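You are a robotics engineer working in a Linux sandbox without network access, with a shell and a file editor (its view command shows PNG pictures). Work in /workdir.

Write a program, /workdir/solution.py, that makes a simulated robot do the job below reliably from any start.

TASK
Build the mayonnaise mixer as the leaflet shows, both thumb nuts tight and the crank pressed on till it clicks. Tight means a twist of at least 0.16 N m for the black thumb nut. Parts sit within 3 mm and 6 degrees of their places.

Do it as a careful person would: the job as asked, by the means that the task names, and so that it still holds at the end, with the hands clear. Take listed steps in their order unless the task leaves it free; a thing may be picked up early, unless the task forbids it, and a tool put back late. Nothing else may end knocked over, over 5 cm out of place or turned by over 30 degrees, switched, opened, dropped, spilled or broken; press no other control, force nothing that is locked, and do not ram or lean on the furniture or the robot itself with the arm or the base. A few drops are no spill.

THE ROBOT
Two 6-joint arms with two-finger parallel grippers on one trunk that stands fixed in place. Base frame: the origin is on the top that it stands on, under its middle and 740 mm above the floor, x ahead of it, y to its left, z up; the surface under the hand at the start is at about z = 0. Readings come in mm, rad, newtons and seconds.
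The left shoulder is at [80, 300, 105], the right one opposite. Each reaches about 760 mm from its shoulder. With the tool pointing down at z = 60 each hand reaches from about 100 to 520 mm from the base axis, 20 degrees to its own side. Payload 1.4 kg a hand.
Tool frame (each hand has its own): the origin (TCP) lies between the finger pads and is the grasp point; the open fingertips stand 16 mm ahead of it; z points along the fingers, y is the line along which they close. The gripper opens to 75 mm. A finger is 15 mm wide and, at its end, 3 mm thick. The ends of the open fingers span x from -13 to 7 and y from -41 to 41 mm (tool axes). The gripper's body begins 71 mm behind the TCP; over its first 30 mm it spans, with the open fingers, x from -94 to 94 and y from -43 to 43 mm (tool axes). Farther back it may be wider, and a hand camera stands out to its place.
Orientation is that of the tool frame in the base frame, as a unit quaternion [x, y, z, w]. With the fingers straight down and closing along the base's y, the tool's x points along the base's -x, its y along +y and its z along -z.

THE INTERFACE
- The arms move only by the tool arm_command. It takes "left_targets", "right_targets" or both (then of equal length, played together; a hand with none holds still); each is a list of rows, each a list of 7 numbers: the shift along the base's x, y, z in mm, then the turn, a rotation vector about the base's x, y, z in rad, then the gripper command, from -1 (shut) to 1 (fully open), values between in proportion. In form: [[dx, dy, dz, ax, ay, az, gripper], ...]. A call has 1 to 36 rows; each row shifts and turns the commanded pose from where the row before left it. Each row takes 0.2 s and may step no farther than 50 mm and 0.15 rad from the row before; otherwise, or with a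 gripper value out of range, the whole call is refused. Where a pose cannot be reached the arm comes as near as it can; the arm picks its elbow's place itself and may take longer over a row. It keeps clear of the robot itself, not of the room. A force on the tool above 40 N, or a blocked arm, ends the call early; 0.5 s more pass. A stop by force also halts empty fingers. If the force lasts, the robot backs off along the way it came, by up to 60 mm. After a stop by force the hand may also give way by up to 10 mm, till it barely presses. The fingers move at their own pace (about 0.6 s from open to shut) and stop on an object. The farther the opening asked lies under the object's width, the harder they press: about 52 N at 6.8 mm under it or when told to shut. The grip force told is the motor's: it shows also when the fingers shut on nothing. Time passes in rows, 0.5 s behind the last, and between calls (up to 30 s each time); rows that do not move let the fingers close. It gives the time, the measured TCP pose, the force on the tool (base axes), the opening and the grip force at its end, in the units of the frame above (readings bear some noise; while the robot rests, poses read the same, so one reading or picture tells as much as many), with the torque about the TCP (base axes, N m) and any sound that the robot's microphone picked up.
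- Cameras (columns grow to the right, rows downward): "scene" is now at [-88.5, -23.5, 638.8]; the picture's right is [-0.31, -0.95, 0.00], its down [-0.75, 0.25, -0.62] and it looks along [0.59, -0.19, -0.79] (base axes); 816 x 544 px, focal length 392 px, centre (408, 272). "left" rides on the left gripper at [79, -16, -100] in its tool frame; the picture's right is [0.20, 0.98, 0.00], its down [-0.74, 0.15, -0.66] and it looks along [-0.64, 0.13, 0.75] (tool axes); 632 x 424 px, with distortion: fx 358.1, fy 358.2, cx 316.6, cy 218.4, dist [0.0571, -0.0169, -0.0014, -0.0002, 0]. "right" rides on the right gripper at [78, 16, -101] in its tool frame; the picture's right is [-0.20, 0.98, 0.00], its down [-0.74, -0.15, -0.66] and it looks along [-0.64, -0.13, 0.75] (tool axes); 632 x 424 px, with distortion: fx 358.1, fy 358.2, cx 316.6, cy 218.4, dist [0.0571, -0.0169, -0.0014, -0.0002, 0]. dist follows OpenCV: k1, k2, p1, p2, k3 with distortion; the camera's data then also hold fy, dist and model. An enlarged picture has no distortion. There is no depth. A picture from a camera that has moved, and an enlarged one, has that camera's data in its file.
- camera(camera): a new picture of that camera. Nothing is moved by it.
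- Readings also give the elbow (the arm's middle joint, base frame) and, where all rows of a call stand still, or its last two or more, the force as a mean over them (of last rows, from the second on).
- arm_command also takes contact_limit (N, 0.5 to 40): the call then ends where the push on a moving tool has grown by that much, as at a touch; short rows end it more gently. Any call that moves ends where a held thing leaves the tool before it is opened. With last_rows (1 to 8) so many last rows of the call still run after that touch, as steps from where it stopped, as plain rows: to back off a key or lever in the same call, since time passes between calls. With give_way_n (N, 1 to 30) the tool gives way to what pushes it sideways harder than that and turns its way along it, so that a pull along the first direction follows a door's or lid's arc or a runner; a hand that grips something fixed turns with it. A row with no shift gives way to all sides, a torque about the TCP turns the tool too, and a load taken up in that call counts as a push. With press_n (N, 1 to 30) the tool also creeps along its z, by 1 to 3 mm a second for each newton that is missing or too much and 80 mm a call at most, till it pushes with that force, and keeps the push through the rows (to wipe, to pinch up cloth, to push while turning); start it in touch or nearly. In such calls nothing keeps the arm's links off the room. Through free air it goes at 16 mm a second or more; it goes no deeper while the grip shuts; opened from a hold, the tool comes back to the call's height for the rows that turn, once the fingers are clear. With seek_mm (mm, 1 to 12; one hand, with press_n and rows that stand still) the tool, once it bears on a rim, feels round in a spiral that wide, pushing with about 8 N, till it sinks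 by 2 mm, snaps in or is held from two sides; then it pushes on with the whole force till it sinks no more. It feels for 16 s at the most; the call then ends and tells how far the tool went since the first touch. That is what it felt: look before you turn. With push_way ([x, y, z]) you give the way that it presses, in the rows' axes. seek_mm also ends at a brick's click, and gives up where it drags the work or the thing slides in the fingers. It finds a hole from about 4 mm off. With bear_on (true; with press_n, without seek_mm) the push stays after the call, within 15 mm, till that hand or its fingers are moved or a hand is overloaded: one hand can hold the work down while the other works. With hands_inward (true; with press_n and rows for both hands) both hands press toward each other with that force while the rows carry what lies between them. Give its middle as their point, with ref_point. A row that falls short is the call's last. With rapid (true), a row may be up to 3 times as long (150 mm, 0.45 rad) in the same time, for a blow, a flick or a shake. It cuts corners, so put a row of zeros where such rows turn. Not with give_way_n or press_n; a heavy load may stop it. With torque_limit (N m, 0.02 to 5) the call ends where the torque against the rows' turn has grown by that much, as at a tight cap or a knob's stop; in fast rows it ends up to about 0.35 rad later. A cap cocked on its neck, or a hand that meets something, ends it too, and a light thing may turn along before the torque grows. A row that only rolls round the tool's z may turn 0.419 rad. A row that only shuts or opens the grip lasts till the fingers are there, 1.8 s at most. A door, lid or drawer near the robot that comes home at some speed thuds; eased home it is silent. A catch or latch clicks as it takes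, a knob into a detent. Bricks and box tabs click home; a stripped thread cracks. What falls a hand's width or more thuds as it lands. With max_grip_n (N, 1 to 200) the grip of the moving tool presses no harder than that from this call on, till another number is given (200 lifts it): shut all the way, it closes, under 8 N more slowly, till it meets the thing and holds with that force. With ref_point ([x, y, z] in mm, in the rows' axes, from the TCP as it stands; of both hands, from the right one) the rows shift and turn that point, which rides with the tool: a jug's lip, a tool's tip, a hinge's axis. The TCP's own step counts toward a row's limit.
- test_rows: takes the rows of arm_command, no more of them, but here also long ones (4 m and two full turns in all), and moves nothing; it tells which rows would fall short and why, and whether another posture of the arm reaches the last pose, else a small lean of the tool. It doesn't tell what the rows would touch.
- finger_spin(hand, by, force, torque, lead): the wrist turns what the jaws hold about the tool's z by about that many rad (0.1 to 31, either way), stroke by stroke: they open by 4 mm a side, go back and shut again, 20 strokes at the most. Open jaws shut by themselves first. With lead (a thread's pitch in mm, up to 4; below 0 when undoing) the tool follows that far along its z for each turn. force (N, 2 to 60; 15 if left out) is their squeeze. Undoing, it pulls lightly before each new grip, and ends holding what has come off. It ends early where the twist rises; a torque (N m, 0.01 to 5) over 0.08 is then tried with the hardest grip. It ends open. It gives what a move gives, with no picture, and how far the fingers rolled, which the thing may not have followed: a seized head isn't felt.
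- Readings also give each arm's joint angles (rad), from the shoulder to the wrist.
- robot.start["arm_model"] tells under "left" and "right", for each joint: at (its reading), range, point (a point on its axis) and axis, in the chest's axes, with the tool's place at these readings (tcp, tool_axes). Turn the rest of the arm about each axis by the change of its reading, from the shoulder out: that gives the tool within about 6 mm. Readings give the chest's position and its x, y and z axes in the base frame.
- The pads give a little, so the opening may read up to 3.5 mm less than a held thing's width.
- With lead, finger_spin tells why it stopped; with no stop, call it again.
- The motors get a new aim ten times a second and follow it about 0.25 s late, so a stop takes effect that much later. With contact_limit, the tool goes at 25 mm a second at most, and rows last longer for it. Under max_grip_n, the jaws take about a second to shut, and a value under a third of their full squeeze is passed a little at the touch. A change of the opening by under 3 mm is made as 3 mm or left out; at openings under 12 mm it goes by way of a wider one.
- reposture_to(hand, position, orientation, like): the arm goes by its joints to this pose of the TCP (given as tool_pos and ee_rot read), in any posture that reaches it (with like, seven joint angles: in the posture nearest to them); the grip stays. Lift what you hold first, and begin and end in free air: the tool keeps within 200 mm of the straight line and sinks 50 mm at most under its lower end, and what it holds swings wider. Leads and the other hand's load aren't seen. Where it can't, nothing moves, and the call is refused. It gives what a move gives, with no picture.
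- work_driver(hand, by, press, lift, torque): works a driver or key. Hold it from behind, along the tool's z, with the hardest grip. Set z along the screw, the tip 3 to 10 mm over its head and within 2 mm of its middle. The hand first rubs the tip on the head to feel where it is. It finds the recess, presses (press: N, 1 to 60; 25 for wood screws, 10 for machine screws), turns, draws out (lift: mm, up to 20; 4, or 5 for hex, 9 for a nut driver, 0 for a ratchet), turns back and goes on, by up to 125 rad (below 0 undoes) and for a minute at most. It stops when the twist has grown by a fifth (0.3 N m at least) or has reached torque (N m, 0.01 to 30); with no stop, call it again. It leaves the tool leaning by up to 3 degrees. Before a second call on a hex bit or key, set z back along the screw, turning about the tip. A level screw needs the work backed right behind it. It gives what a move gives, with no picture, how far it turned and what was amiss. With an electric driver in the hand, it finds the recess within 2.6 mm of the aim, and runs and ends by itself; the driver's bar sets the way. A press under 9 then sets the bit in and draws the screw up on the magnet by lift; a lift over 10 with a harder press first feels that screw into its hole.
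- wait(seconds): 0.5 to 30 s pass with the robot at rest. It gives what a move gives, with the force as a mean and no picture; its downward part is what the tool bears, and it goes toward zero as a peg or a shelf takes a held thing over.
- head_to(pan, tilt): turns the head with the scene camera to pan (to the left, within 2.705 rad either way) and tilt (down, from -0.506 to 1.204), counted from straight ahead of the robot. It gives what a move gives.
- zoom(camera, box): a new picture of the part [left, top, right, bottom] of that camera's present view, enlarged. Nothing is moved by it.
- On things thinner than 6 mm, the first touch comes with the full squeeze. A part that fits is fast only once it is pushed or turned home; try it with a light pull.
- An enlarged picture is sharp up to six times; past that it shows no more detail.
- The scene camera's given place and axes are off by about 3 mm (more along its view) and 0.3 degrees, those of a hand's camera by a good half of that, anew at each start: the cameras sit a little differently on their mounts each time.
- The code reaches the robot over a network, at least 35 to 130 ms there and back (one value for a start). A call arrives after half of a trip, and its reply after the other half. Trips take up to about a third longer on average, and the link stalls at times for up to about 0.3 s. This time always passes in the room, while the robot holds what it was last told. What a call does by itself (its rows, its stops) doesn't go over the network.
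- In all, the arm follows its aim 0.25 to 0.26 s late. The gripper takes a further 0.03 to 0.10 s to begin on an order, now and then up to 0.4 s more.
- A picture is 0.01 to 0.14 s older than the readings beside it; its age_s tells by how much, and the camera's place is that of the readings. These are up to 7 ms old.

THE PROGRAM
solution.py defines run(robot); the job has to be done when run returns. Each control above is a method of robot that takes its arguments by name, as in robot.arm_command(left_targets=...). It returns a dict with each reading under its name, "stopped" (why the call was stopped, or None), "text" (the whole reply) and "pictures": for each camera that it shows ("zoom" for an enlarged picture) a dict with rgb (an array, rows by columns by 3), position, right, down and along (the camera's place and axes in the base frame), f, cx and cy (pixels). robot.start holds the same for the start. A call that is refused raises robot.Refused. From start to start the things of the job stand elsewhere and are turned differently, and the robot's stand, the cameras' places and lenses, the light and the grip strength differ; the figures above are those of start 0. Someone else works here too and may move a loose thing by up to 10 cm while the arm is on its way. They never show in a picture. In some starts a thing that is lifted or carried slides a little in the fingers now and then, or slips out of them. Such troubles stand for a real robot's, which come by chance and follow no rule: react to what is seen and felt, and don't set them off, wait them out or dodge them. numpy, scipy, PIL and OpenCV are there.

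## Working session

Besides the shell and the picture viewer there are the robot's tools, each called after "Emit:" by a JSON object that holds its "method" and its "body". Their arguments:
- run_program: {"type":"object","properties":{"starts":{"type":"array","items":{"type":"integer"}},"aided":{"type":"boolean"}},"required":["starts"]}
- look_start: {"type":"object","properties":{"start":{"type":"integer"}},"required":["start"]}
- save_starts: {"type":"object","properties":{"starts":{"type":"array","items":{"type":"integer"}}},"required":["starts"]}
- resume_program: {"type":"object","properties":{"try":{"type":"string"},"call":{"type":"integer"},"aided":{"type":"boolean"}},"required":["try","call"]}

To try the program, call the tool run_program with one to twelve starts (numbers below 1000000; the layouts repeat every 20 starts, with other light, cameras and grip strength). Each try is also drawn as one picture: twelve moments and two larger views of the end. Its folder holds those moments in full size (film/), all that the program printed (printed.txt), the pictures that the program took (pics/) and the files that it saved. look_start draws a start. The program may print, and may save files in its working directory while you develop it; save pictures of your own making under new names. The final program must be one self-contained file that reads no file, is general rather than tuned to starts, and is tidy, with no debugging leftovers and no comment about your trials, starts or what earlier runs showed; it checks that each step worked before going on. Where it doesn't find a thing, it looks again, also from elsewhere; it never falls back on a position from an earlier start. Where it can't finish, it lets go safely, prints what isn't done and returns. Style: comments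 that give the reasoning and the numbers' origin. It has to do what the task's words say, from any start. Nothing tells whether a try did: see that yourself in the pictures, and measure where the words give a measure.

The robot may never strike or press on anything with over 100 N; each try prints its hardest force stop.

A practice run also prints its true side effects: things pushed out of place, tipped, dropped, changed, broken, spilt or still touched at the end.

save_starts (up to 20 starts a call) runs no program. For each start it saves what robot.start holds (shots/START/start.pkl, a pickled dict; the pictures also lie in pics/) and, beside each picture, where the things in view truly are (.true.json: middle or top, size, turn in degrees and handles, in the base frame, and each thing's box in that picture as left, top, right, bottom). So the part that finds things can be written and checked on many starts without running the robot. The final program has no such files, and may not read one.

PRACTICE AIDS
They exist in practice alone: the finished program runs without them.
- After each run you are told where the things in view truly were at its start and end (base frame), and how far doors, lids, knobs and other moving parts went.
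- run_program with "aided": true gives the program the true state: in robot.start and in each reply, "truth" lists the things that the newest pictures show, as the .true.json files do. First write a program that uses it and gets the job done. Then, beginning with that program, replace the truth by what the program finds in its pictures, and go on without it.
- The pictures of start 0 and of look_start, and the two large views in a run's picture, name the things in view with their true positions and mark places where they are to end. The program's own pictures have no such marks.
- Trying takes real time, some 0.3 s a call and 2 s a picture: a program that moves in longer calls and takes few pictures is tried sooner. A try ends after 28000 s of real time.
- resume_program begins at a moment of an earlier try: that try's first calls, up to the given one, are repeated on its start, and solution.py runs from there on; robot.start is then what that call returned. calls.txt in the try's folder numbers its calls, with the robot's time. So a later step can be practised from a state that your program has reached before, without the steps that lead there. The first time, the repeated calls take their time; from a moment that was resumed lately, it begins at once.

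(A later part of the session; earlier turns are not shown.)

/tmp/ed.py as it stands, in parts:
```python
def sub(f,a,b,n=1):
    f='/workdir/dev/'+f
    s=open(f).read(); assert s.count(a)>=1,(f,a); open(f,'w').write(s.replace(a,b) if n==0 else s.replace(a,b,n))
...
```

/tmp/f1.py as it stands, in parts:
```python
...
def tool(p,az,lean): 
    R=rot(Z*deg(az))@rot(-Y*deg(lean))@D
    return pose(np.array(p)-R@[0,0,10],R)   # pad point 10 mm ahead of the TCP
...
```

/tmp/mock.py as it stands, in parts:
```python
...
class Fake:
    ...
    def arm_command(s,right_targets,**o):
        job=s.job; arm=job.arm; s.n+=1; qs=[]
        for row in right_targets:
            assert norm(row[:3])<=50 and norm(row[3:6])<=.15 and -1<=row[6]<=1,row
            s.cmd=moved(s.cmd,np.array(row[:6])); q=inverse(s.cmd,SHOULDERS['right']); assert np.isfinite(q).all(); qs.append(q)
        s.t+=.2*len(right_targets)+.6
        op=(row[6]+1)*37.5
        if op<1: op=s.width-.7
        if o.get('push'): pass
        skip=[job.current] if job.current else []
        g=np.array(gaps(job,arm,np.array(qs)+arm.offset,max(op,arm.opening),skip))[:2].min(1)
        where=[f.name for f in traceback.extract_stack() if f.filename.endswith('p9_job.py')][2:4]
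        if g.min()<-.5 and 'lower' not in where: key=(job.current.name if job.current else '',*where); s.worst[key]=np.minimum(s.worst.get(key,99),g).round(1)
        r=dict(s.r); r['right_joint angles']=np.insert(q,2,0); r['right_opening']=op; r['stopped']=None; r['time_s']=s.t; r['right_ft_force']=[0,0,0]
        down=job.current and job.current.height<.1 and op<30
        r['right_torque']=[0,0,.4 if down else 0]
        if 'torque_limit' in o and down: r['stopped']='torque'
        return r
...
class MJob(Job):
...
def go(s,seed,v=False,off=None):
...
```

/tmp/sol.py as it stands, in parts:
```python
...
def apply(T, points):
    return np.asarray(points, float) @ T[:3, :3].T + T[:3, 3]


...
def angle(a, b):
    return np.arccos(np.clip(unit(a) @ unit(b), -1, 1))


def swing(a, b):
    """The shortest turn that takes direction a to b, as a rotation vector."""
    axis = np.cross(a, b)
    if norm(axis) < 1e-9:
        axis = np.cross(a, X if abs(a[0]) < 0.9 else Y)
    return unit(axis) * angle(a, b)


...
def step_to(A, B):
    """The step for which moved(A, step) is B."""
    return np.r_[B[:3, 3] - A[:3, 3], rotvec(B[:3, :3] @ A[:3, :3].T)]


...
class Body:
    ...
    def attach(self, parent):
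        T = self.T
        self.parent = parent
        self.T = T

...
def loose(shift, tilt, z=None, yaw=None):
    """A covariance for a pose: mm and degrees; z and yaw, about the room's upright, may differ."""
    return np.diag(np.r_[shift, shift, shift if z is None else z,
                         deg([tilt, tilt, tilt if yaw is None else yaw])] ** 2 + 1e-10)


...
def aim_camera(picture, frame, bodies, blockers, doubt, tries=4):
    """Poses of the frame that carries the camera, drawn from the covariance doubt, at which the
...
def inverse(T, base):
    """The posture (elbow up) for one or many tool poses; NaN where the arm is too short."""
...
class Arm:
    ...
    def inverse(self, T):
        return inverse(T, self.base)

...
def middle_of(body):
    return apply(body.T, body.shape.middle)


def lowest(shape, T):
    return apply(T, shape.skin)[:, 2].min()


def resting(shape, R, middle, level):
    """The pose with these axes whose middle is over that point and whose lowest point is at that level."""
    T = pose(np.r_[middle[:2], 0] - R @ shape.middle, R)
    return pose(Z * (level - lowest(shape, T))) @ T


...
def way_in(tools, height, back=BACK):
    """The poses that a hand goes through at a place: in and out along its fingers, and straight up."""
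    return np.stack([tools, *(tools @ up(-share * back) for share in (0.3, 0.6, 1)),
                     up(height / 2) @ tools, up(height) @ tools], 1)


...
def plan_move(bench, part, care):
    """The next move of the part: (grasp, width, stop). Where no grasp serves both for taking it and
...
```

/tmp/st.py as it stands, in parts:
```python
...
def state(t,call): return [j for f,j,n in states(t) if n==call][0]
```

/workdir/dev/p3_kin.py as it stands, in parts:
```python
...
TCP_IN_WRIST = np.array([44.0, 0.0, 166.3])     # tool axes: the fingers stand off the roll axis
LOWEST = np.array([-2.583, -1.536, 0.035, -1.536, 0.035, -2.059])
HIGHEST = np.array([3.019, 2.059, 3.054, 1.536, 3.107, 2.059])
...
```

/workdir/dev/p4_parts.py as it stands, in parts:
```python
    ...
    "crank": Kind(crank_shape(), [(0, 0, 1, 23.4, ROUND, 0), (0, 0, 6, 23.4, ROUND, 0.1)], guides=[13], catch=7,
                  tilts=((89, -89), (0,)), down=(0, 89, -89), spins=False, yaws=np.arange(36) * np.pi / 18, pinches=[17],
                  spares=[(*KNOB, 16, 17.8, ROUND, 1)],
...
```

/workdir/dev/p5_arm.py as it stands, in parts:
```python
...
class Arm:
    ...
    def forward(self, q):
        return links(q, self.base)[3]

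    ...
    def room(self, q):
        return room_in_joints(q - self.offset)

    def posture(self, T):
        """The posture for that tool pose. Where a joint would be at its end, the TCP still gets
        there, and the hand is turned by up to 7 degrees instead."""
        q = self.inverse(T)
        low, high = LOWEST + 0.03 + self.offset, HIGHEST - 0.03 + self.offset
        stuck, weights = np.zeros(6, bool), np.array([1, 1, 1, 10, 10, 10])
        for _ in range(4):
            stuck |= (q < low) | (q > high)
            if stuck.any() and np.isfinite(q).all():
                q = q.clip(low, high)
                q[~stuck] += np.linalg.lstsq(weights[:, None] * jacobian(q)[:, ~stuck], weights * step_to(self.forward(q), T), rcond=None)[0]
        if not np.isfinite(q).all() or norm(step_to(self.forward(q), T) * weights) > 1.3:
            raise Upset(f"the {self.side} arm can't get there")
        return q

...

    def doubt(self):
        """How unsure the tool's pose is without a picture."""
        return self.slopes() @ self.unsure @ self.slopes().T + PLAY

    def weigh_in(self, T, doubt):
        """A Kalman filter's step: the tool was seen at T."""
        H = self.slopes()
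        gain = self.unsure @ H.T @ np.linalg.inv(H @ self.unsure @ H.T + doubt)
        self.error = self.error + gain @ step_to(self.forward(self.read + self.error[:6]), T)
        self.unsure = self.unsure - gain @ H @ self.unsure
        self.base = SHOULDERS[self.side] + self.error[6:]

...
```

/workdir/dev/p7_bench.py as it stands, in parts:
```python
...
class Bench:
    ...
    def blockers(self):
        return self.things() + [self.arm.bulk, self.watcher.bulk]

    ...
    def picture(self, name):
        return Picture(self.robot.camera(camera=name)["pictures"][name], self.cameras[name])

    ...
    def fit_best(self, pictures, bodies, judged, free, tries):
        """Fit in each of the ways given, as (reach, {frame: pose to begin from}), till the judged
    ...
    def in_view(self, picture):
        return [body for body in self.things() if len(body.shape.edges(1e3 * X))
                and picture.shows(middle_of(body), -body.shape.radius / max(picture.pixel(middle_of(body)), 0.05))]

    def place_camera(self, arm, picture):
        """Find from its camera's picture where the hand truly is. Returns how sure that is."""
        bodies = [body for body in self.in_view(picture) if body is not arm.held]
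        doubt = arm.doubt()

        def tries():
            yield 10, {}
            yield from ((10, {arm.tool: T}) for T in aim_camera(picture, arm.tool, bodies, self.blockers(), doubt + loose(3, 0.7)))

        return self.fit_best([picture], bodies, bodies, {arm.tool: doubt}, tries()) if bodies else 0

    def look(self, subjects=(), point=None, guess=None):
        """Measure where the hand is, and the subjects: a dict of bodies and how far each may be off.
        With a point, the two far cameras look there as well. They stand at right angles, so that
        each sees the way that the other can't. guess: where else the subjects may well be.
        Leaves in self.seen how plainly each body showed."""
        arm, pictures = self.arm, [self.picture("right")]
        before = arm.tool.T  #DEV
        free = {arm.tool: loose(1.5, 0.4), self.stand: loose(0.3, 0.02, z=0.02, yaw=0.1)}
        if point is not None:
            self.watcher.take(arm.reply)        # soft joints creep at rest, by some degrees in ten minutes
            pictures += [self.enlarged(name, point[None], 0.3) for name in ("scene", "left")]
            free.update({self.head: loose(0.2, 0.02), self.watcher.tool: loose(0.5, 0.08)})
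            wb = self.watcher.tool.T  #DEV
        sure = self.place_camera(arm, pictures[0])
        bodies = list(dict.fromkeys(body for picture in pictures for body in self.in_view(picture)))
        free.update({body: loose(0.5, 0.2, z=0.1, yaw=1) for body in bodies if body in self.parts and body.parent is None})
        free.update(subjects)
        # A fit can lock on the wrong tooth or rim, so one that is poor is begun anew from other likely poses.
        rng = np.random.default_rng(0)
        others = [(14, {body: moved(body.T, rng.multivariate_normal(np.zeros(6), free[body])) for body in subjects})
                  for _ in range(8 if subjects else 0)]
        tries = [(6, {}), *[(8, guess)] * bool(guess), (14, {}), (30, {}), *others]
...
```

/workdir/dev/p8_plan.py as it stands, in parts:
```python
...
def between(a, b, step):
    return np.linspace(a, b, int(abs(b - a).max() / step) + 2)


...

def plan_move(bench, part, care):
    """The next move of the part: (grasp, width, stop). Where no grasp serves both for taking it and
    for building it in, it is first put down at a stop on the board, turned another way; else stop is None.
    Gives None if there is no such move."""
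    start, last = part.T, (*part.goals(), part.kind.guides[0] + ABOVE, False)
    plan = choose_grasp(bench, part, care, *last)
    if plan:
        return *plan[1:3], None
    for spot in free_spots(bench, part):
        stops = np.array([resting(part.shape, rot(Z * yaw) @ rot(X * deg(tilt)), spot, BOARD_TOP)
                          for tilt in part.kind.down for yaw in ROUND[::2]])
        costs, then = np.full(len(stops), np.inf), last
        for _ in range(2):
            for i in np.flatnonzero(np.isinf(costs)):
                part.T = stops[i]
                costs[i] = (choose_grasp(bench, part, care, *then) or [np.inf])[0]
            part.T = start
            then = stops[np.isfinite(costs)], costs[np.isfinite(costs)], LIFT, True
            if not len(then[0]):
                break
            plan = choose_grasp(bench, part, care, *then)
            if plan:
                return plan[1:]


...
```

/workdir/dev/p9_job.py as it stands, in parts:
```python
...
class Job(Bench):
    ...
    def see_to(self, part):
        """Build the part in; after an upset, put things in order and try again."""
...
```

```bash
cd /tmp; cat st.py; cat > t1.py <<'E'
from st import *
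job=state(1758,1022); c=job.parts[-3]; arm=job.arm
np.set_printoptions(precision=2,suppress=True,linewidth=160)
for care in(1,.6,.3,0):
    t=time.time(); p=plan_move(job,c,care)
    if p: print(care,p[0][:3,3],None if p[2] is None else np.degrees(angle(p[2][:3,2],Z)).round(),time.time()-t); print(arm.inverse(way_in((c.T@p[0])[None],18))[0])
E
OMP_NUM_THREADS=1 python t1.py; awk '/== crank  call 1022/,/== crank carried/' /workdir/runs/031_start145/log.txt | cut -c1-170 | head -70
```

```text
import sys,glob,os,pickle; sys.path.insert(0,'/workdir/dev')
from p9_job import *
import devlog
np.set_printoptions(linewidth=200,suppress=True,precision=2)
def states(t):
    class R: pass
    sh=devlog._shared(R())
    class U(pickle.Unpickler):
        def persistent_load(s,k): return sh[k]
    return [(f,)+U(open(f,'rb')).load() for f in glob.glob('/workdir/states/*.pkl') if abs(float(os.path.basename(f).split('_')[0])-t)<0.6]
def state(t,call): return [j for f,j,n in states(t) if n==call][0]
== crank  call 1022  t 1758  real 2956
      aim_here [0.002 0.    0.    0.    0.    0.001] None
      tries [0.51, 1.12]
   grasp [43.  8. 33.] [-0.17  0.7  -0.7 ] q [ 0.4   0.93  0.93  1.1   0.78 -1.03]
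    look 144 sure 0.91 hand [-3.2 -0.4  1.9] offset [ 0.2 -3.7  5.9 -6.3  1.9 -1.3] {'crank': 1.17, 'stand': -1.0}
      part [-0.2  0.2  0.1] [-0.4  4.2  1.5] at [448.8  -8.2  23.4]
crank: the right arm can't get there
== crank  call 1044  t 1791  real 2983
      aim_here [-0.002 -0.006  0.009 -0.004  0.001  0.002] None
   grasp [43.  8. 33.] [-0.16  0.7  -0.69] q [ 0.4   0.93  0.95  1.09  0.78 -1.03]
    look 146 sure 0.92 hand [-0.7  0.2 -0.1] offset [ 0.3 -4.3  6.9 -7.   1.9 -1.3] {'crank': 1.16, 'stand': -1.0}
      part [-0.2 -0.2  0.2] [-0.6  4.1  1. ] at [448.6  -8.8  23.6]
      bring [ 9.9  5.8 -1.2] [ 0.9  0.7 -0.4]
      bring [-5.7 -3.2 -4.2] [-0.5  1.7 -0.2]
      bring [-4.2  0.8 -4.8] [-0.2  0.8  0.3]
      bring [ 1.6 -0.2 -1. ] [-0.  -0.1  0.2]
      trim [ 1.6 -0.2 -1. ] [-0.  -0.1  0.2]
      bring [ -3.6  15.7 -16.8] [-0.6  1.3  1.5]
      bring [ 5.2  1.5 -1.3] [ 0.3 -1.1  0.1]
   SHORT [ 0.009 -0.043  0.12  -0.077 -0.018 -0.014] ["right joints allow a turn about the tool's z of: [0.0, -0.873]"]
      bring [-3.1 -1.7  6. ] [ 0.3 -1.   0.1]
      bring [-4.1 -7.  -5. ] [-2.5  0.8 -0.1]
      trim [-0.4 -1.2 -3.3] [-0.5  0.3 -0. ]
    look 147 sure 0.90 hand [-2.9 -1.5 -3.7] offset [ 0.3 -5.4  9.7 -8.3  2.2 -1.8] {'crank': 1.1, 'stand': -1.0}
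      part [1.9 0.  0.4] [-0.1  0.6 -5.3] at [448.8 -10.6  23.8]
      bring [ 0.1 -4.1  0.4] [-0.2  1.  -5.6]
      bring [7.7 1.8 5.5] [ 0.4 -2.  -0.3]
      bring [1.6 1.2 5.1] [ 0.5 -0.6  0.2]
      bring [2.2 0.7 4.5] [ 0.2 -0.7  0.1]
      trim [-0.7 -0.4  1.9] [ 0.1 -0.2  0.1]
      bring [ -4.4  15.2 -13.2] [ 0.1 -0.2  0.1]
      bring [ 1.2  0.7 -3.3] [-0.2  0.3 -0.1]
      bring [ 1.2  0.4 -2.7] [ 0.3 -0.   0.2]
      bring [ 1.2  0.2 -2.8] [0.1 0.  0.1]
      trim [ 0.4 -1.  -2.6] [-0.4  0.4 -0.6]
   opening 16.5 17.8 58.0
      tries [0.58, 1.06]
    look 148 sure 0.00 hand [0. 0. 0.] offset [ 0.3 -5.4  9.7 -8.3  2.2 -1.8] {'crank': 1.06, 'stand': -1.0}
      part [-2.  -2.1 -3.3] [0.7 0.1 0.9] at [446.3 -11.3  40.6]
      tries [0.27, 0.65, 0.65, 0.67, 0.36]
    look 149 sure 0.67 hand [13.5  6.7  7.8] offset [  0.7  -6.    9.2 -12.    2.4   1.6] {'crank': 1.09, 'stand': -1.0}
      part [15.8  6.4  8.7] [ 1.3 -3.2 -1.9] at [465.4  -9.9  59.2]
      bring [-16.8  -6.6 -11.9] [-0.8  3.6  1.6]
      bring [-2.  -1.3  1.8] [ 0.1  0.7 -0. ]
      bring [0.1 0.8 3.8] [ 0.2 -0.2 -0.1]
      bring [1.2 1.2 4.1] [ 0.3 -0.5 -0.1]
      trim [0.7 0.8 3.7] [ 0.2 -0.3 -0.1]
      tries [0.82, 0.83, 0.82, 0.84, 0.84]
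    look 150 sure 0.84 hand [ 1.7  1.  -0.3] offset [  0.7  -5.8   9.  -12.5   2.3   1.9] {'crank': 1.15, 'stand': -1.0}
      part [ 1.6  1.  -0.4] [ 0.3  0.4 -0.1] at [451.1 -16.6  44.7]
      bring [ -0.9  -0.2 -10. ] [-0.1 -0.7  0.1]
      bring [-1.4  1.3 -3.5] [-0.   0.   0.2]
      bring [-0.6 -0.9  0.9] [ 0.2  0.2 -0.1]
      trim [-0.6 -0.9  0.9] [ 0.2  0.2 -0.1]
      tries [0.63, 0.58, 0.7, 0.59, 0.58]
    look 151 sure 0.70 hand [-3.   2.9  4.1] offset [  1.2  -7.2  10.5 -13.6   2.1   2.9] {'crank': 0.99, 'stand': 0.47}
      part [1.2 2.5 0. ] [-0.1 -0.2  3.4] at [451.7 -15.2  30.5]
== crank again  call 1102  t 1878  real 3075
   grasp [ 4. -2. 20.] [ 0.39  0.02 -0.92] q [0.65 0.83 1.04 0.94 1.79 0.55]
   SHORT [ 0.004  0.035  0.025 -0.073  0.032 -0.015] ["right joints allow a turn about the tool's z of: [1.571, -2.618]"]
      tries [0.4, 0.6, 0.51, 0.58, 0.54]
      tries [0.77, 0.86]
    look 152 sure 0.60 hand [-14.2  -6.6 -16.6] offset [  1.6  -8.6  16.3 -15.5   2.1   3.1] {'crank': 0.86, 'stand': -1.0}
      part [ 2.  -1.1  0.1] [ 0.3 -0.3 -1.5] at [453.4 -16.   30.4]
      bring [23.2  5.2 10.4] [ 1.7 -3.2 -2.2]
      bring [-3.3 -2.3  4.4] [-0.4  1.2  0.3]
      bring [-0.8 -3.   1.7] [-0.4 -0.  -0.1]
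      bring [1.1 1.4 3. ] [ 0.2 -0.1  0.1]
      trim [1.1 0.1 2.5] [ 0.2 -0.1 -0.1]
      bring [ 10.1   0.5 -18.7] [ 0.2 -0.1 -0.1]Traceback (most recent call last):
  File "/tmp/t1.py", line 5, in <module>
    t=time.time(); p=plan_move(job,c,care)
      ^^^^
NameError: name 'time' is not defined. Did you forget to import 'time'?
```

```bash
cd /workdir/runs; awk '/== crank  call/,/== crank  call 1022/' 031_start145/log.txt | grep "look\|part\|==" | sed 's/offset/o/; s/    */ /g' | paste -sd' ' | sed 's/ look /\n/g; s/== /\n==/g' | cut -c1-190; python - <<'E'
import re,glob,numpy as np
for f in sorted(glob.glob('/workdir/runs/03[01]*/log.txt')):
    O=np.array([[float(x) for x in m.split()] for m in re.findall(r'look .* offset \[(.*?)\]',open(f).read())])
    d=O-np.median(O,0); d=np.c_[d,d[:,1:4].sum(1)]
    print(f[-11:-8],np.median(O,0).round(1),'max dev',abs(d).max(0).round(1),'sd',d.std(0).round(2))
E
```

```text
==crank  call 791  t 1409  real 2508 
94 sure 1.04 hand [-1.1  1.9 -1.2] o [-0.3 -0.7  0.5 -3.3 -0.4  0.6] {'crank': 1.11, 'stand': -1.0}  part [ 1.7 -0.5 -0.8] [-1.5 -1.9 -0.4] at [ 449.8 -449.5 21.2] 
95 sure 1.04 hand [-0.2 -0.4 -0.9] o [-0.2 -0.6  0.6 -3.6 -0.1  0.6] {'crank': 1.11, 'stand': -1.0}  part [ 0.9 -0.5 -0.3] [-0.8  0.  -0.3] at [ 450.5 -449.9 21.1] 
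96 sure 0.89 hand [ 0.5  0.2 -1.2] o [-0.1 -0.4  0.6 -3.7  0.1  0.6] {'crank': 1.09, 'stand': -1.0}  part [ 0.4 -0.2 -0.3] [ 1.2  2.  -3.1] at [ 448.9 -447.7 40.8] 
97 sure 0.00 hand [0. 0. 0.] o [-0.1 -0.4  0.6 -3.7  0.1  0.6] {'crank': 1.14, 'stand': -1.0}  part [-0.1  0.9 -0.2] [-0.8 -0.5 -1.5] at [447.5 -18.2  42.4] 
98 sure 0.00 hand [0. 0. 0.] o [-0.1 -0.4  0.6 -3.7  0.1  0.6] {'crank': 1.14, 'stand': -1.0}  part [ 0.3  0.3 -0. ] [ 0.2 -0.5 -1.2] at [448.6 -17.6  41.4] 
99 sure 0.78 hand [-1.  -0.3  0.4] o [ 0.  -0.9  1.3 -4.2  0.5  0.4] {'crank': 1.12, 'stand': -1.0}  part [0.2 1.3 0.4] [0.2 3.5 0.3] at [450.1 -15.5  23.2] 
==crank again  call 817  t 1455  real 2563 
100 sure 1.13 hand [-0.7  0. 0.4] o [ 0.1 -0.9  1.3 -4. 0.5  0.5] {'crank': 1.15, 'stand': -1.0}  part [-0.1  0.1  0. ] [1.4 0.4 0.9] at [450.3 -15. 22.6] 
101 sure 1.10 hand [ 2.8 -1.3  0.1] o [-0.2 -0.7  0.9 -4. 0.5  0.2] {'crank': 1.12, 'stand': -1.0}  part [-0.2  0.2 -0. ] [-0.3  0.5  0.9] at [450.4 -14.5  22.5] 
102 sure 0.00 hand [0. 0. 0.] o [-0.2 -0.7  0.9 -4. 0.5  0.2] {'crank': 1.16, 'stand': -1.0}  part [-0.1 -0.4  0.8] [-0.6 -0.3 -1.5] at [448.8 -15.8  39.6] 
103 sure 0.00 hand [0. 0. 0.] o [-0.2 -0.7  0.9 -4. 0.5  0.2] {'crank': 1.15, 'stand': -1.0}  part [ 0.  -0.1  0.1] [ 0.1 -0.2 -0.4] at [449.3 -18. 39.9] 
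104 sure 0.00 hand [0. 0. 0.] o [-0.2 -0.7  0.9 -4. 0.5  0.2] {'crank': 1.16, 'stand': -1.0}  part [ 0. -0.  0.] [ 0.1 -0.1 -0.1] at [451.  -16.9  42.5] 
105 sure 0.85 hand [-1.9 -0.5 -0.8] o [ 0.  -1.5  2.3 -4.9  1.  -0.2] {'crank': 1.16, 'stand': -1.0}  part [ 0.1 -0.2  0.4] [0.5 2.7 0.5] at [450.1 -17. 23.3] 
==crank again  call 842  t 1491  real 2611 
106 sure 1.13 hand [-0.2 -0.1  2. ] o [-0.  -1.7  2.1 -4.7  0.9 -0.2] {'crank': 1.16, 'stand': -1.0}  part [-0.1  0.4 -0.1] [1.  0.3 0.8] at [450.3 -16.3  22.9] 
107 sure 1.13 hand [ 2.2 -1.2 -1.6] o [-0.3 -1.3  2.  -4.8  0.8 -0.3] {'crank': 1.14, 'stand': -1.0}  part [-0. 0.1 -0. ] [-0.5 -0. 0.1] at [450.2 -16.1  23. ] 
108 sure 0.00 hand [0. 0. 0.] o [-0.3 -1.3  2.  -4.8  0.8 -0.3] {'crank': 1.15, 'stand': -1.0}  part [-0.2  0.2  1. ] [-0.2 -0.7 -1.2] at [449.5 -16.8  41.9] 
109 sure 0.00 hand [0. 0. 0.] o [-0.3 -1.3  2.  -4.8  0.8 -0.3] {'crank': 1.12, 'stand': -1.0}  part [-0.  0.  0.] [ 0. -0.  0.] at [448.4 -18.2  41.1] 
110 sure 0.00 hand [0. 0. 0.] o [-0.3 -1.3  2.  -4.8  0.8 -0.3] {'crank': 1.12, 'stand': -1.0}  part [ 0.1  0.  -0. ] [-0.1 -0.1 -0.2] at [449.4 -17.6  41.9] 
111 sure 0.97 hand [-3.2  0.2 -0.1] o [ 0.1 -2.3  3.6 -5.9  1.3 -0.7] {'crank': 1.15, 'stand': -1.0}  part [ 0.  -0. 0.2] [0.5 2.2 1. ] at [450.1 -16.6  23.3] 
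==crank again  call 867  t 1525  real 2658 
112 sure 1.16 hand [ 0.2 -0.9  0. ] o [ 0.1 -2.4  3.8 -6.1  1.4 -0.7] {'crank': 1.19, 'stand': -1.0}  part [-0.1 -0. 0. ] [-0.5  0.8  1.2] at [450.4 -16.2  23.2] 
113 sure 1.13 hand [ 0.2  0.3 -0.3] o [ 0.1 -2.3  3.8 -6.2  1.6 -0.6] {'crank': 1.14, 'stand': -1.0}  part [-0.1 -0.3  0.1] [0.4 0.3 0.7] at [450.5 -16.3  23.1] 
114 sure 0.00 hand [0. 0. 0.] o [ 0.1 -2.3  3.8 -6.2  1.6 -0.6] {'crank': 1.11, 'stand': -1.0}  part [-0.6  0.4  1.2] [-1.9  0.9  1.3] at [448.8 -15.8  42. ] 
115 sure 1.02 hand [-1.3  2.7 -3.8] o [ 0.  -1.4  2.7 -5.3  0.2 -0.3] {'crank': 1.19, 'stand': -1.0}  part [-1.1  3.3 -4.1] [-0. 2.7 -0.8] at [447.5 -10.3  40. ] 
116 sure 1.03 hand [0.  1.6 1. ] o [ 0.1 -1.2  2.1 -4.8  0.1 -0.3] {'crank': 1.21, 'stand': -1.0}  part [0.3 1.6 0.9] [-0.1  0.2 -0.4] at [450.4 -16.4  42.5] 
117 sure 0.96 hand [-0.1 -0.6  0.1] o [ 0.2 -0.8  1.4 -3.9  0.5 -0. ] {'crank': 1.16, 'stand': -1.0}  part [1.1 0.8 0.8] [ 3.7  2.7 -1.2] at [450.3 -16. 23.4] 
==crank again  call 892  t 1565  real 2716 
==crank  call 893  t 1566  real 2716 
119 sure 1.07 hand [ 2. 0.7 -0.8] o [ 0.1  0. 0.2 -3.2  0.6  0.5] {'crank': 1.15, 'stand': -1.0}  part [-0.5 -0.7 -0.3] [-0.2 -0.2  0.1] at [452.7 -14.9  22.7] 
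120 sure 1.14 hand [-0.7  0.6  0.5] o [ 0.2 -0.2  0.6 -3.5  0.8  0.6] {'crank': 1.11, 'stand': -1.0}  part [ 0.1  0.  -0.2] [-0.1 -0.1  0.4] at [453.  -14.9  22.6] 
121 sure 1.19 hand [-0.2 -0.6  0.2] o [ 0.2 -0.5  0.9 -3.7  0.9  0.8] {'crank': 1.21, 'stand': -1.0}  part [0.9 0.2 0.4] [-0.5  1.9 -1.3] at [452.3 -12.5  43.3] 
122 sure 0.00 hand [0. 0. 0.] o [ 0.2 -0.5  0.9 -3.7  0.9  0.8] {'crank': 1.19, 'stand': -1.0}  part [ 0.3  0.5 -0.1] [ 0.1 -0.  -0.5] at [447.7 -17.2  40.5] 
123 sure 0.00 hand [0. 0. 0.] o [ 0.2 -0.5  0.9 -3.7  0.9  0.8] {'crank': 1.14, 'stand': -1.0}  part [ 0.1  0.3 -0.1] [ 0.  -0.2 -0.6] at [448.9 -17.4  40.9] 
124 sure 0.69 hand [-1.5 -0.3  1.9] o [ 0.4 -1. 1.3 -3.7  1.1  0.5] {'crank': 1.15, 'stand': -1.0}  part [2.2 3.  0.2] [-0.5  4.1 -3.5] at [451.  -15. 23.1] 
==crank again  call 940  t 1642  real 2802 
125 sure 1.15 hand [ 0.  -1.2  0.4] o [ 0.3 -1.1  1.3 -3.6  1.2  0.4] {'crank': 1.14, 'stand': -1.0}  part [ 0. 0.6 -0.1] [0.9 0.2 1. ] at [451.3 -14. 22.6] 
126 sure 1.10 hand [ 2.1 -1.4 -0.7] o [ 0.  -0.8  1.  -3.5  1.2  0.2] {'crank': 1.12, 'stand': -1.0}  part [ 0.1  0.3 -0.1] [-0.4 -0.4 -0.7] at [451.2 -14. 22.8] 
127 sure 0.00 hand [0. 0. 0.] o [ 0.  -0.8  1.  -3.5  1.2  0.2] {'crank': 1.16, 'stand': -1.0}  part [0.  0.9 1.5] [-0.3 -0.2 -1.8] at [448.9 -14.9  42.9] 
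128 sure 0.00 hand [0. 0. 0.] o [ 0.  -0.8  1.  -3.5  1.2  0.2] {'crank': 1.16, 'stand': -1.0}  part [-0. 0.1  0.1] [ 0.5 -0.2 -0.1] at [450.2 -17.8  44. ] 
129 sure 0.00 hand [0. 0. 0.] o [ 0.  -0.8  1.  -3.5  1.2  0.2] {'crank': 1.16, 'stand': -1.0}  part [0.1 0.1 0. ] [ 0.3 -0.1 -0.2] at [449.5 -16.6  42.7] 
130 sure 0.79 hand [-2.5 -0.2  0. ] o [ 0.3 -1.6  2.3 -4.3  1.5  0. ] {'crank': 1.14, 'stand': -1.0}  part [0.4 0.2 0.4] [-0.2  3.2 -0.5] at [450.2 -16.8  23.4] 
==crank again  call 967  t 1682  real 2856 
131 sure 1.16 hand [-0.2  0.3  0.6] o [ 0.4 -1.7  2.3 -4.3  1.5  0.1] {'crank': 1.15, 'stand': -1.0}  part [-0.1  0. 0. ] [1.1 0.4 0.6] at [450.3 -16.5  23. ] 
132 sure 1.08 hand [ 2.4 -1.7 -0.6] o [ 0.  -1.4  2.2 -4.4  1.5 -0.1] {'crank': 1.1, 'stand': -1.0}  part [-0.1  0.4 -0.1] [-0.6  0.3  0.9] at [450.4 -15.9  23. ] 
133 sure 0.00 hand [0. 0. 0.] o [ 0.  -1.4  2.2 -4.4  1.5 -0.1] {'crank': 1.12, 'stand': -1.0}  part [-0.1 -0.3  1.1] [-0.3 -0.6 -1.4] at [448.6 -18. 43.8] 
134 sure 0.00 hand [0. 0. 0.] o [ 0.  -1.4  2.2 -4.4  1.5 -0.1] {'crank': 1.13, 'stand': -1.0}  part [-0.1 -0.3  0.1] [ 0.1 -0.2 -0.1] at [450.2 -18.3  44.3] 
135 sure 0.00 hand [0. 0. 0.] o [ 0.  -1.4  2.2 -4.4  1.5 -0.1] {'crank': 1.15, 'stand': -1.0}  part [ 0.1  0.  -0. ] [ 0.  -0.1 -0.3] at [451.  -16.4  40.9] 
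136 sure 0.94 hand [-2.1 -0.9 -0.6] o [ 0.2 -2.3  3.7 -5.4  1.8 -0.5] {'crank': 1.12, 'stand': -1.0}  part [0.2 0.4 0.2] [-0.1  2.2  0.2] at [450.2 -16.3  23.5] 
==crank again  call 995  t 1721  real 2912 
137 sure 1.18 hand [-0.3  0.3  1.2] o [ 0.2 -2.5  3.8 -5.5  1.8 -0.4] {'crank': 1.19, 'stand': -1.0}  part [-0.  0.  0.] [0.5 0.8 1.2] at [450.6 -15.9  23.1] 
138 sure 1.13 hand [ 2.7 -1.6 -0.5] o [-0.1 -2.2  3.4 -5.4  1.8 -0.6] {'crank': 1.14, 'stand': -1.0}  part [-0. 0.3 -0.1] [-0.4 -0.2 -0.1] at [450.5 -15.6  23.2] 
139 sure 0.00 hand [0. 0. 0.] o [-0.1 -2.2  3.4 -5.4  1.8 -0.6] {'crank': 1.09, 'stand': -1.0}  part [-0.3  0.2  1.7] [-2. 0.2 -0.7] at [449.4 -15.9  41.7] 
140 sure 0.00 hand [0. 0. 0.] o [-0.1 -2.2  3.4 -5.4  1.8 -0.6] {'crank': 1.12, 'stand': -1.0}  part [0.1 0.1 0.2] [-0.4  0.3 -0.5] at [449.9 -18.5  41.9] 
141 sure 0.00 hand [0. 0. 0.] o [-0.1 -2.2  3.4 -5.4  1.8 -0.6] {'crank': 1.12, 'stand': -1.0}  part [ 0.1  0.1 -0.1] [-0.4  0.2 -0.2] at [449.8 -18.1  42. ] 
142 sure 1.03 hand [-2.8 -0.3 -1.1] o [ 0.1 -2.9  4.9 -6.4  2.  -0.8] {'crank': 1.1, 'stand': -1.0}  part [0.1 0.2 0.2] [-0.1  1.7  0.4] at [450.2 -16.5  23.7] 
==crank again  call 1021  t 1757  real 2955 
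==crank  call 1022  t 1758  real 2956 
==crank  call 1044  t 1791  real 2983 
146 sure 0.92 hand [-0.7  0.2 -0.1] o [ 0.3 -4.3  6.9 -7. 1.9 -1.3] {'crank': 1.16, 'stand': -1.0}  part [-0.2 -0.2  0.2] [-0.6  4.1  1. ] at [448.6  -8.8  23.6] 
147 sure 0.90 hand [-2.9 -1.5 -3.7] o [ 0.3 -5.4  9.7 -8.3  2.2 -1.8] {'crank': 1.1, 'stand': -1.0}  part [1.9 0.  0.4] [-0.1  0.6 -5.3] at [448.8 -10.6  23.8] 
148 sure 0.00 hand [0. 0. 0.] o [ 0.3 -5.4  9.7 -8.3  2.2 -1.8] {'crank': 1.06, 'stand': -1.0}  part [-2.  -2.1 -3.3] [0.7 0.1 0.9] at [446.3 -11.3  40.6] 
149 sure 0.67 hand [13.5  6.7  7.8] o [  0.7  -6. 9.2 -12. 2.4 1.6] {'crank': 1.09, 'stand': -1.0}  part [15.8  6.4  8.7] [ 1.3 -3.2 -1.9] at [465.4  -9.9  59.2] 
150 sure 0.84 hand [ 1.7  1.  -0.3] o [  0.7  -5.8 9.  -12.5 2.3 1.9] {'crank': 1.15, 'stand': -1.0}  part [ 1.6  1.  -0.4] [ 0.3  0.4 -0.1] at [451.1 -16.6  44.7] 
151 sure 0.70 hand [-3. 2.9  4.1] o [  1.2  -7.2  10.5 -13.6 2.1 2.9] {'crank': 0.99, 'stand': 0.47}  part [1.2 2.5 0. ] [-0.1 -0.2  3.4] at [451.7 -15.2  30.5] 
==crank again  call 1102  t 1878  real 3075 
152 sure 0.60 hand [-14.2  -6.6 -16.6] o [  1.6  -8.6  16.3 -15.5 2.1 3.1] {'crank': 0.86, 'stand': -1.0}  part [ 2.  -1.1  0.1] [ 0.3 -0.3 -1.5] at [453.4 -16. 30.4] 
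==crank  call 1112  t 1897  real 3097 
154 sure 0.60 hand [ 0.5 -1.  -3.9] o [  1.6  -8.2  16.5 -16.2 2.2 0.7] {'crank': 0.88, 'stand': -1.0}  part [-2.8  1.4  0.1] [ 0.4 -0.7 -6.1] at [472.4 -11.6  30.8] 
155 sure 0.79 hand [-1.7 -1.5 -3.6] o [ 1.3 -2.5  6.1 -7.4  1.3  1. ] {'crank': 1.02, 'stand': -1.0}  part [-0.2  0.9 -0.1] [ 0.3 -0.4  1.7] at [472.3 -11.3  30.6] 
156 sure 0.89 hand [1.5 0.7 1.8] o [ 1.2 -1.1  2.9 -5.2  1. 0.8] {'crank': 1.14, 'stand': -1.0}  part [2.2 0.6 2. ] [-2.  -1.5  3.9] at [473.1 -12.3  52.9] 
157 sure 1.04 hand [ 0.  -1.9  7.3] o [ 0.1 -0.6  1.  -4.  -0.1  0.6] {'crank': 1.02, 'large gear': 1.0, 'stand': 1.15}  part [-0.8 -1.8  7.3] [0.4 0.1 1.6] at [ 309.  -327. 260.7] 
==crank carried  call 1159  t 1973  real 3168 
158 sure 1.01 hand [ 0.2 -0.4  0.3] o [ 0.  -0.6  1.  -4.1  0. 0.7] {'crank': 1.02, 'large gear': 0.97, 'stand': 1.1}  part [ 0.4 -0.2  0.4] [ 0.4 -0.2  0.1] at [ 309.2 -324. 231.5] 
159 sure 1.00 hand [0.3 0.  0. ] o [ 0.1 -0.6  0.9 -4.1  0.1  0.5] {'crank': 1.11, 'large gear': 0.97, 'stand': 1.19}  part [-0.1 -1.1 -0.2] [-0.7 -3.  -0. ] at [ 308.3 -323.5  215.8] 
==funnel  call 1183  t 2002  real 3214 
160 sure 1.19 hand [ 1. 2.2 -2.7] o [ 0.3 -0.2  0.8 -3.8 -0.3  0.6] {'funnel': 1.17, 'stand': -1.0}  part [-0.1  0.  -0. ] [-0. 0.1 -0. ] at [ 415.3 -565.9 48.4] 
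161 sure 1.19 hand [0.4 0.2 0.3] o [ 0.3 -0.2  0.9 -3.9 -0.3  0.7] {'funnel': 1.16, 'stand': -1.0}  part [-0. 0.2 -0. ] [ 0.1  0.1 -0. ] at [ 415.4 -565.8 48.4] 
162 sure 1.21 hand [-0.  -0.7 -0.8] o [ 0.2  0.2  0.4 -3.5 -0.3  0.8] {'funnel': 1.15, 'stand': -1.0}  part [-0.2 -0.1 -0.9] [ 0.5  0.  -0.1] at [ 413.1 -567.2 63.6] 
163 sure 1.05 hand [-0.4 -1. 1. ] o [ 0.5 -0.7  1.  -4.1  0.3  0.9] {'funnel': 1.1, 'bridge': 1.14, 'stand': 1.1}  part [ 0.2 -1.2  1.3] [-0.2 -0.7 -0.2] at [ 269.  -240.7  218.5] 
==funnel carried  call 1201  t 2029  real 3243 
164 sure 1.03 hand [ 0.4 -0.3  0.3] o [ 0.5 -0.6  0.8 -4.1  0.4  0.8] {'funnel': 1.08, 'bridge': 1.11, 'stand': 1.13}  part [ 0.5 -0.5  0.3] [-0.1 -0.1  0. ] at [ 271.8 -236.6  201.7] 
165 sure 1.05 hand [-0.4  0.1 -0.7] o [ 0.5 -0.6  0.9 -4. 0.4  0.9] {'funnel': 1.17, 'bridge': 1.12, 'stand': 1.1}  part [-0.2 -0.3  0.1] [ 0.1 -0.1  0. ] at [ 271.3 -236.6  178.9] 
==drip pin  call 1223  t 2054  real 3283 
166 sure 1.10 hand [-1.  -1.1 -3.1] o [ 0.2 -0.5  1.5 -4.6  0.2  0.9] {'drip pin': 1.24, 'stand': -1.0}  part [-0.5  0.3  0. ] [ 0. -0. -0.] at [ 502.5 -482. 50.1] 
167 sure 1.12 hand [-0.5 -2.6  0.5] o [-0.1 -0.5  1.5 -4.7 -0. 0.8] {'drip pin': 1.2, 'stand': -1.0}  part [-0.2  0.1 -0. ] [ 0.1 -0.  -0. ] at [ 502.4 -482. 50.1] 
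168 sure 0.99 hand [ 0.4  0.4 -0.2] o [-0.  -0.4  1.3 -4.5  0.1  0.8] {'drip pin': 1.31, 'stand': -1.0}  part [-0.2  1.  -0.2] [-0.  -0.2  0. ] at [ 501.6 -481.5 97.7] 
169 sure 1.06 hand [-4.4  0.4  1.5] o [ 0.6 -0.8  0.9 -3.8  0.4  0.8] {'drip pin': 1.2, 'funnel': 1.19, 'stand': 0.97}  part [-1.7  0.6  1. ] [-0.  -0.1  0.4] at [ 268.4 -239.1  275.1] 
==drip pin carried  call 1239  t 2082  real 3309 
170 sure 1.10 hand [ 0.  -0.4  0.6] o [ 0.8 -1. 1.  -3.9  0.7  0.7] {'drip pin': 1.22, 'funnel': 1.2, 'stand': 1.03}  part [ 0.5 -0.6  0.6] [-0.2 -0.4  0. ] at [ 272.2 -237.3  259.2] 
171 sure 1.09 hand [-0.1 -0.3 -0.4] o [ 0.6 -0.9  0.9 -3.7  0.5  0.6] {'drip pin': 1.19, 'funnel': 1.18, 'stand': 1.03}  part [-0.2 -0.1 -0.4] [ 0.1  0.1 -0. ] at [ 271.2 -236.8  256.6] 
172 sure 1.04 hand [ 1.3  0.9 -0.1] o [ 0.6 -0.6  0.9 -4. 0.5  0.9] {'drip pin': 1.28, 'funnel': 1.19, 'stand': 1.05}  part [-0.7 -0.1  0.2] [ 1.6  3.3 -0. ] at [ 272.7 -237.8  203.4] 
==crank  call 1275  t 2133  real 3374 
173 sure 0.00 hand [0. 0. 0.] o [ 0.6 -0.6  0.9 -4. 0.5  0.9] {'crank': 1.11, 'large gear': 0.96, 'stand': 1.21}  part [-0. 0.4  0.1] [0.2 0.8 0.1] at [ 308.4 -322.9  215.9] 
==end  call 1279  t 2135  real 3377
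120 [ 0.1  0.  -0.4  1.8  0.6 -1. ] max dev [1.1 1.4 2.1 1.7 1.5 1.2 1. ] sd [0.42 0.31 0.46 0.4  0.65 0.39 0.31]
121 [-0.2 -0.4  0.3  0.9 -0.4 -3.7] max dev [0.8 1.3 2.  2.4 1.  0.8 1.7] sd [0.3  0.28 0.43 0.42 0.42 0.27 0.31]
122 [-0.3  0.   0.   1.8 -0.7 -2.6] max dev [1.8 1.3 2.5 2.2 1.3 2.4 1.4] sd [0.39 0.39 0.66 0.44 0.59 0.41 0.32]
123 [-0.4 -0.3  0.5  4.3 -0.1 -3.1] max dev [1.6 1.2 2.1 1.8 1.3 1.  0.9] sd [0.46 0.28 0.52 0.43 0.65 0.38 0.28]
128 [ 1.  -0.3 -0.1  1.9  2.9 -1.2] max dev [0.8 1.4 2.3 1.6 1.7 1.2 1. ] sd [0.29 0.4  0.53 0.4  0.51 0.37 0.31]
130 [ 0.1  0.  -0.5  0.4  0.6 -0.9] max dev [1.  1.  1.3 1.4 1.4 0.8 0.9] sd [0.35 0.26 0.39 0.37 0.5  0.34 0.27]
132 [-0.4  0.1 -0.6  3.5 -0.4 -2.5] max dev [1.2 1.2 2.1 1.4 1.2 1.1 1.5] sd [0.39 0.31 0.48 0.36 0.57 0.32 0.33]
133 [ 0.  -0.1 -0.4 -2.6  0.4  1.3] max dev [0.9 1.9 2.4 1.3 1.6 1.2 1.2] sd [0.34 0.37 0.56 0.42 0.58 0.32 0.31]
134 [-0.1 -0.1 -0.2  2.7  0.  -1.3] max dev [1.1 1.5 2.7 2.8 1.9 1.7 2. ] sd [0.41 0.32 0.49 0.47 0.62 0.36 0.37]
135 [-0.1 -0.3  0.   1.9 -0.5  1.3] max dev [0.9 1.2 1.2 1.2 1.1 0.9 1.2] sd [0.31 0.36 0.41 0.34 0.4  0.31 0.3 ]
136 [-0.2 -0.2 -0.2 -2.6 -1.5 -4.9] max dev [0.8 0.9 1.2 1.  1.3 1.1 0.8] sd [0.34 0.3  0.39 0.34 0.55 0.32 0.27]
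137 [ 1.1 -0.3 -0.3  2.1  3.6  0.2] max dev [1.  2.3 2.6 3.3 1.3 2.  3. ] sd [0.4  0.45 0.49 0.51 0.6  0.41 0.5 ]
138 [ 0.1 -0.3 -0.1 -0.2  0.   2.2] max dev [0.9 0.8 1.2 1.1 1.2 0.5 0.8] sd [0.32 0.25 0.4  0.37 0.54 0.26 0.24]
139 [ 0.3 -0.2 -0.4  1.7  0.8 -2.5] max dev [0.7 1.1 1.6 0.8 1.  0.8 1. ] sd [0.3  0.29 0.34 0.27 0.46 0.3  0.29]
142 [-0.2  0.  -0.3  1.9 -0.6 -2.6] max dev [1.4 2.4 4.7 2.5 1.4 1.1 1.3] sd [0.38 0.4  0.61 0.42 0.63 0.37 0.37]
143 [-0.3 -0.2  0.3  4.4 -0.2 -3.5] max dev [1.3 1.5 3.6 2.3 1.4 0.9 0.7] sd [0.44 0.3  0.6  0.46 0.55 0.32 0.25]
144 [ 0.4 -0.3 -0.3  0.1  1.4  3.4] max dev [1.1 1.  1.4 1.  1.3 0.9 1.1] sd [0.41 0.31 0.44 0.34 0.67 0.31 0.31]
145 [ 0.  -0.5  0.5 -3.4  0.2  0.2] max dev [ 1.6  8.1 16.  12.8  2.2  2.8  6.9] sd [0.37 1.43 2.68 2.08 0.75 0.6  0.97]
146 [-0.1 -0.4  0.1 -0.5  0.2  3.9] max dev [1.2 0.9 2.  1.3 1.2 0.8 1. ] sd [0.32 0.25 0.43 0.39 0.46 0.3  0.23]
147 [ 0.3 -0.4  0.1 -4.3  1.  -0.8] max dev [0.6 0.7 1.5 1.3 1.1 0.9 0.9] sd [0.27 0.24 0.55 0.47 0.45 0.27 0.28]
149 [-0.6 -0.2 -0.2  3.6 -0.8  5.5] max dev [1.4 1.3 1.8 1.5 2.4 1.5 1.5] sd [0.44 0.34 0.51 0.42 0.61 0.34 0.38]
151 [-0.  -0.4  0.2  1.2 -0.4 -1. ] max dev [1.  2.6 4.2 2.6 1.8 1.  1.5] sd [0.32 0.58 1.01 0.75 0.48 0.3  0.38]
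158 [-0.4 -0.3 -0.2 -0.1 -0.2  1.8] max dev [0.9 2.6 2.9 2.2 1.1 2.8 2.7] sd [0.33 0.54 0.6  0.51 0.49 0.6  0.47]
159 [ 0.2 -0.3 -0.2  1.3  0.7 -2.6] max dev [0.7 1.4 1.8 2.6 1.2 0.6 1.6] sd [0.28 0.34 0.62 0.52 0.41 0.26 0.33]
```

```bash
cd /tmp; cat > e1.py <<'E'
from ed import *
between('p7_bench.py','    def place_camera','    def look(','''    def place_camera(self, arm, picture, subjects=()):
        """Find from its camera's picture where the hand truly is. Returns how sure that is.
        Subjects are no firm landmarks. What the picture can't tell is taken from the readings' lasting
        error and not from the last picture, so that no mistake is handed on and piles up."""
        bodies = [body for body in self.in_view(picture) if body is not arm.held]
        if not bodies:
            return 0
        last, doubt = arm.tool.T, arm.doubt()
        arm.tool.T = arm.expected()
        free = {arm.tool: doubt, **{body: subjects[body] for body in subjects if body in bodies}}

        def tries():
            yield 10, {arm.tool: last}
            yield from ((10, {arm.tool: T}) for T in aim_camera(picture, arm.tool, bodies, self.blockers(), doubt + loose(3, 0.7)))

        return self.fit_best([picture], bodies, bodies, free, tries())

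''')
sub('p7_bench.py','sure = self.place_camera(arm, pictures[0])','''laid = {body: body.local for body in subjects}
        sure = self.place_camera(arm, pictures[0], subjects)
        for body in laid if sure < 0.5 else ():
            body.local = laid[body]''')
sub('p5_arm.py','''    def doubt(self):
        """How unsure the tool's pose is without a picture."""
''','''    def expected(self):
        """Where the tool is by the readings and their lasting error."""
        return self.forward(self.read + self.error[:6])

    def doubt(self):
        """How unsure that is."""
''')
sub('p5_arm.py','step_to(self.forward(self.read + self.error[:6]), T)','step_to(self.expected(), T)')
sub('p3_kin.py','LOWEST = np.array([-2.583, -1.536, 0.035, -1.536, 0.035, -2.059])','''# The elbow's end is set short of the stretched arm, whose joints would swing far for a small shift.
LOWEST = np.array([-2.583, -1.536, 0.5, -1.536, 0.035, -2.059])''')
sub('p4_parts.py','down=(0, 89, -89)','down=(0, 15, -15, 89, -89)')
sub('p8_plan.py','def plan_move(','''def settled(part, T):
    """How a part that is let go in that pose comes to rest. If it leans only a little, it tips back onto
    its underside; the crank, which is the one to be stood up so, would topple at about 34 degrees."""
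    back = swing(T[:3, 2], Z)
    if norm(back) > deg(18):
        return T
    return resting(part.shape, rot(back) @ T[:3, :3], apply(T, part.shape.middle), lowest(part.shape, T))


def plan_move(''')
sub('p8_plan.py','                part.T = stops[i]\n','                part.T = settled(part, stops[i])\n')
sub('p9_job.py','        part.T = stop\n','        part.T = settled(part, stop)\n')
sub('p9_job.py','''        for _ in range(4):
            plan = plan_move(self, part, care=1) or plan_move(self, part, care=0.3) or plan_move(self, part, care=0)
''','''        # No part is put down quite as planned, so later moves may use up the room that the first one kept in hand.
        for care in (1, 0.7, 0.5, 0.3):
            plan = plan_move(self, part, care) or plan_move(self, part, care / 3) or plan_move(self, part, 0)
''')
E
python e1.py; cat > mock2.py <<'E'
"""crank only: mock2.py 'range(20)' seed"""
from mock import *
import mock
def build(s):
    for p in s.parts[:-3]: p.T=p.place; p.attach(p.bearer); p.done=True
    s.see_to(s.parts[-3])
    for p in s.parts: p.done=True
MJob.build=build
old=MJob.take
def take(s,part,grasp,width):
    q=s.arm.inverse(part.T@grasp); s.log.append('[%d %d t%d g%d room %.2f q3 %.1f]'%(*middle_of(part)[:2],np.degrees(angle(part.T[:3,2],Z)),grasp[0,3],s.arm.room(q),q[2])); old(s,part,grasp,width)
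MJob.take=take
for s in eval(sys.argv[1]): go(s,int(sys.argv[2]))
E
cd /workdir; export OMP_NUM_THREADS=1; python /tmp/mock2.py 'range(10)' 1 > /tmp/g1.txt & python /tmp/mock2.py 'range(10,20)' 1 > /tmp/g2.txt; wait; cat /tmp/g1.txt /tmp/g2.txt | sed 's/sim.*cpu/cpu/' | cut -c1-250
```

```text
0 [-4.6  4.7  1. ] OK cpu 19 [517 -407 t89 g-2 room 0.53 q3 1.3]; [445 -10 t89 g43 room 0.35 q3 1.0]; [443 -11 t0 g2 room 0.25 q3 0.9]; crank x3 {}
1 [ 0.9 -2.1  4.2] OK cpu 5 [435 -423 t89 g43 room 0.65 q3 1.7]; [447 -11 t0 g2 room 0.38 q3 0.9]; crank x2 {}
2 [-2.   1.8 -0.4] OK cpu 20 [488 -416 t89 g-2 room 0.45 q3 1.4]; [444 -13 t89 g0 room 0.83 q3 1.6]; [444 -12 t0 g-4 room 0.50 q3 1.3]; crank x3 {}
3 [ 3.6  3.6 -4. ] OK cpu 4 [339 -489 t89 g0 room 0.72 q3 2.3]; [446 -15 t0 g-2 room 0.40 q3 1.1]; crank x2 {}
4 [-3.7 -1.2  2.5] OK cpu 5 [477 -416 t89 g0 room 1.01 q3 1.9]; [284 -535 t0 g0 room 0.60 q3 2.1]; crank x2 {}
5 [ 0.1 -1.  -2.9] OK cpu 5 [444 -446 t89 g41 room 0.83 q3 2.2]; [445 -20 t0 g2 room 0.52 q3 1.1]; crank x2 {}
6 [-0.4  4.6 -3.6] OK cpu 6 [493 -380 t89 g0 room 0.79 q3 1.6]; [305 -533 t0 g-1 room 0.78 q3 2.1]; crank x2 {}
7 [ 2.3 -0.1 -4.2] OK cpu 24 [445 -493 t89 g-2 room 0.56 q3 1.5]; [305 -535 t89 g0 room 0.56 q3 2.5]; [302 -535 t0 g-2 room 0.86 q3 2.2]; crank x3; [crank 23s] {}
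8 [-1.5 -2.6 -4.2] OK cpu 4 [494 -399 t89 g0 room 1.04 q3 1.9]; [446 -16 t0 g-4 room 0.57 q3 1.4]; crank x2 {}
9 [-1.7  1.  -3.1] OK cpu 27 [382 -476 t89 g0 room 0.48 q3 1.7]; [257 -539 t89 g0 room 0.51 q3 2.6]; [256 -536 t0 g0 room 0.37 q3 2.0]; crank x3; [crank 27s] {}
10 [ 0.  -2.6  3.8] OK cpu 5 [430 -539 t89 g0 room 0.96 q3 2.1]; [304 -535 t0 g-1 room 0.81 q3 2.1]; crank x2 {}
11 [ 1.6  2.7 -3.9] OK cpu 22 [420 -450 t89 g2 room 0.26 q3 1.8]; [443 -11 t89 g43 room 1.19 q3 1.9]; [449 -16 t0 g2 room 0.48 q3 1.0]; crank x3; [crank 22s] {}
12 [-4.8 -4.2 -0. ] OK cpu 6 [424 -391 t89 g0 room 0.75 q3 1.9]; [306 -539 t0 g-1 room 0.37 q3 1.9]; crank x2 {}
13 [ 1.1 -0.4  5. ] OK cpu 6 [438 -450 t89 g41 room 0.78 q3 2.3]; [286 -533 t0 g1 room 0.80 q3 2.0]; crank x2 {}
14 [2.  1.1 1.5] OK cpu 21 [444 -408 t89 g-2 room 0.33 q3 1.4]; [445 -14 t89 g0 room 0.35 q3 1.1]; [441 -10 t0 g-3 room 0.45 q3 1.2]; crank x3; [crank 21s] {}
15 [ 3.2 -5.  -3.8] OK cpu 6 [404 -514 t89 g0 room 0.26 q3 1.3]; [305 -535 t0 g-2 room 0.60 q3 1.9]; crank x2 {}
16 [4.5 0.1 1. ] OK cpu 23 [503 -406 t89 g-2 room 0.55 q3 1.3]; [441 -16 t89 g0 room 0.39 q3 1.1]; [448 -18 t0 g-2 room 0.37 q3 1.1]; crank x3; [crank 23s] {}
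17 [-1.4  0.1 -2. ] OK cpu 26 [413 -513 t89 g0 room 0.34 q3 1.3]; [304 -537 t89 g0 room 0.57 q3 2.5]; [307 -535 t0 g-1 room 0.80 q3 2.1]; crank x3; [crank 26s] {}
18 [-2.8  0.3 -4.6] OK cpu 30 [459 -453 t89 g0 room 0.34 q3 1.4]; [305 -536 t89 g0 room 0.57 q3 2.5]; [301 -532 t0 g-1 room 0.41 q3 1.9]; crank x3; [crank 29s] {}
19 [-3.6  2.6 -4.8] OK cpu 19 [456 -428 t89 g38 room 0.77 q3 1.7]; [443 -16 t89 g41 room 1.17 q3 1.8]; [443 -12 t0 g2 room 0.34 q3 1.0]; crank x3 {}
```

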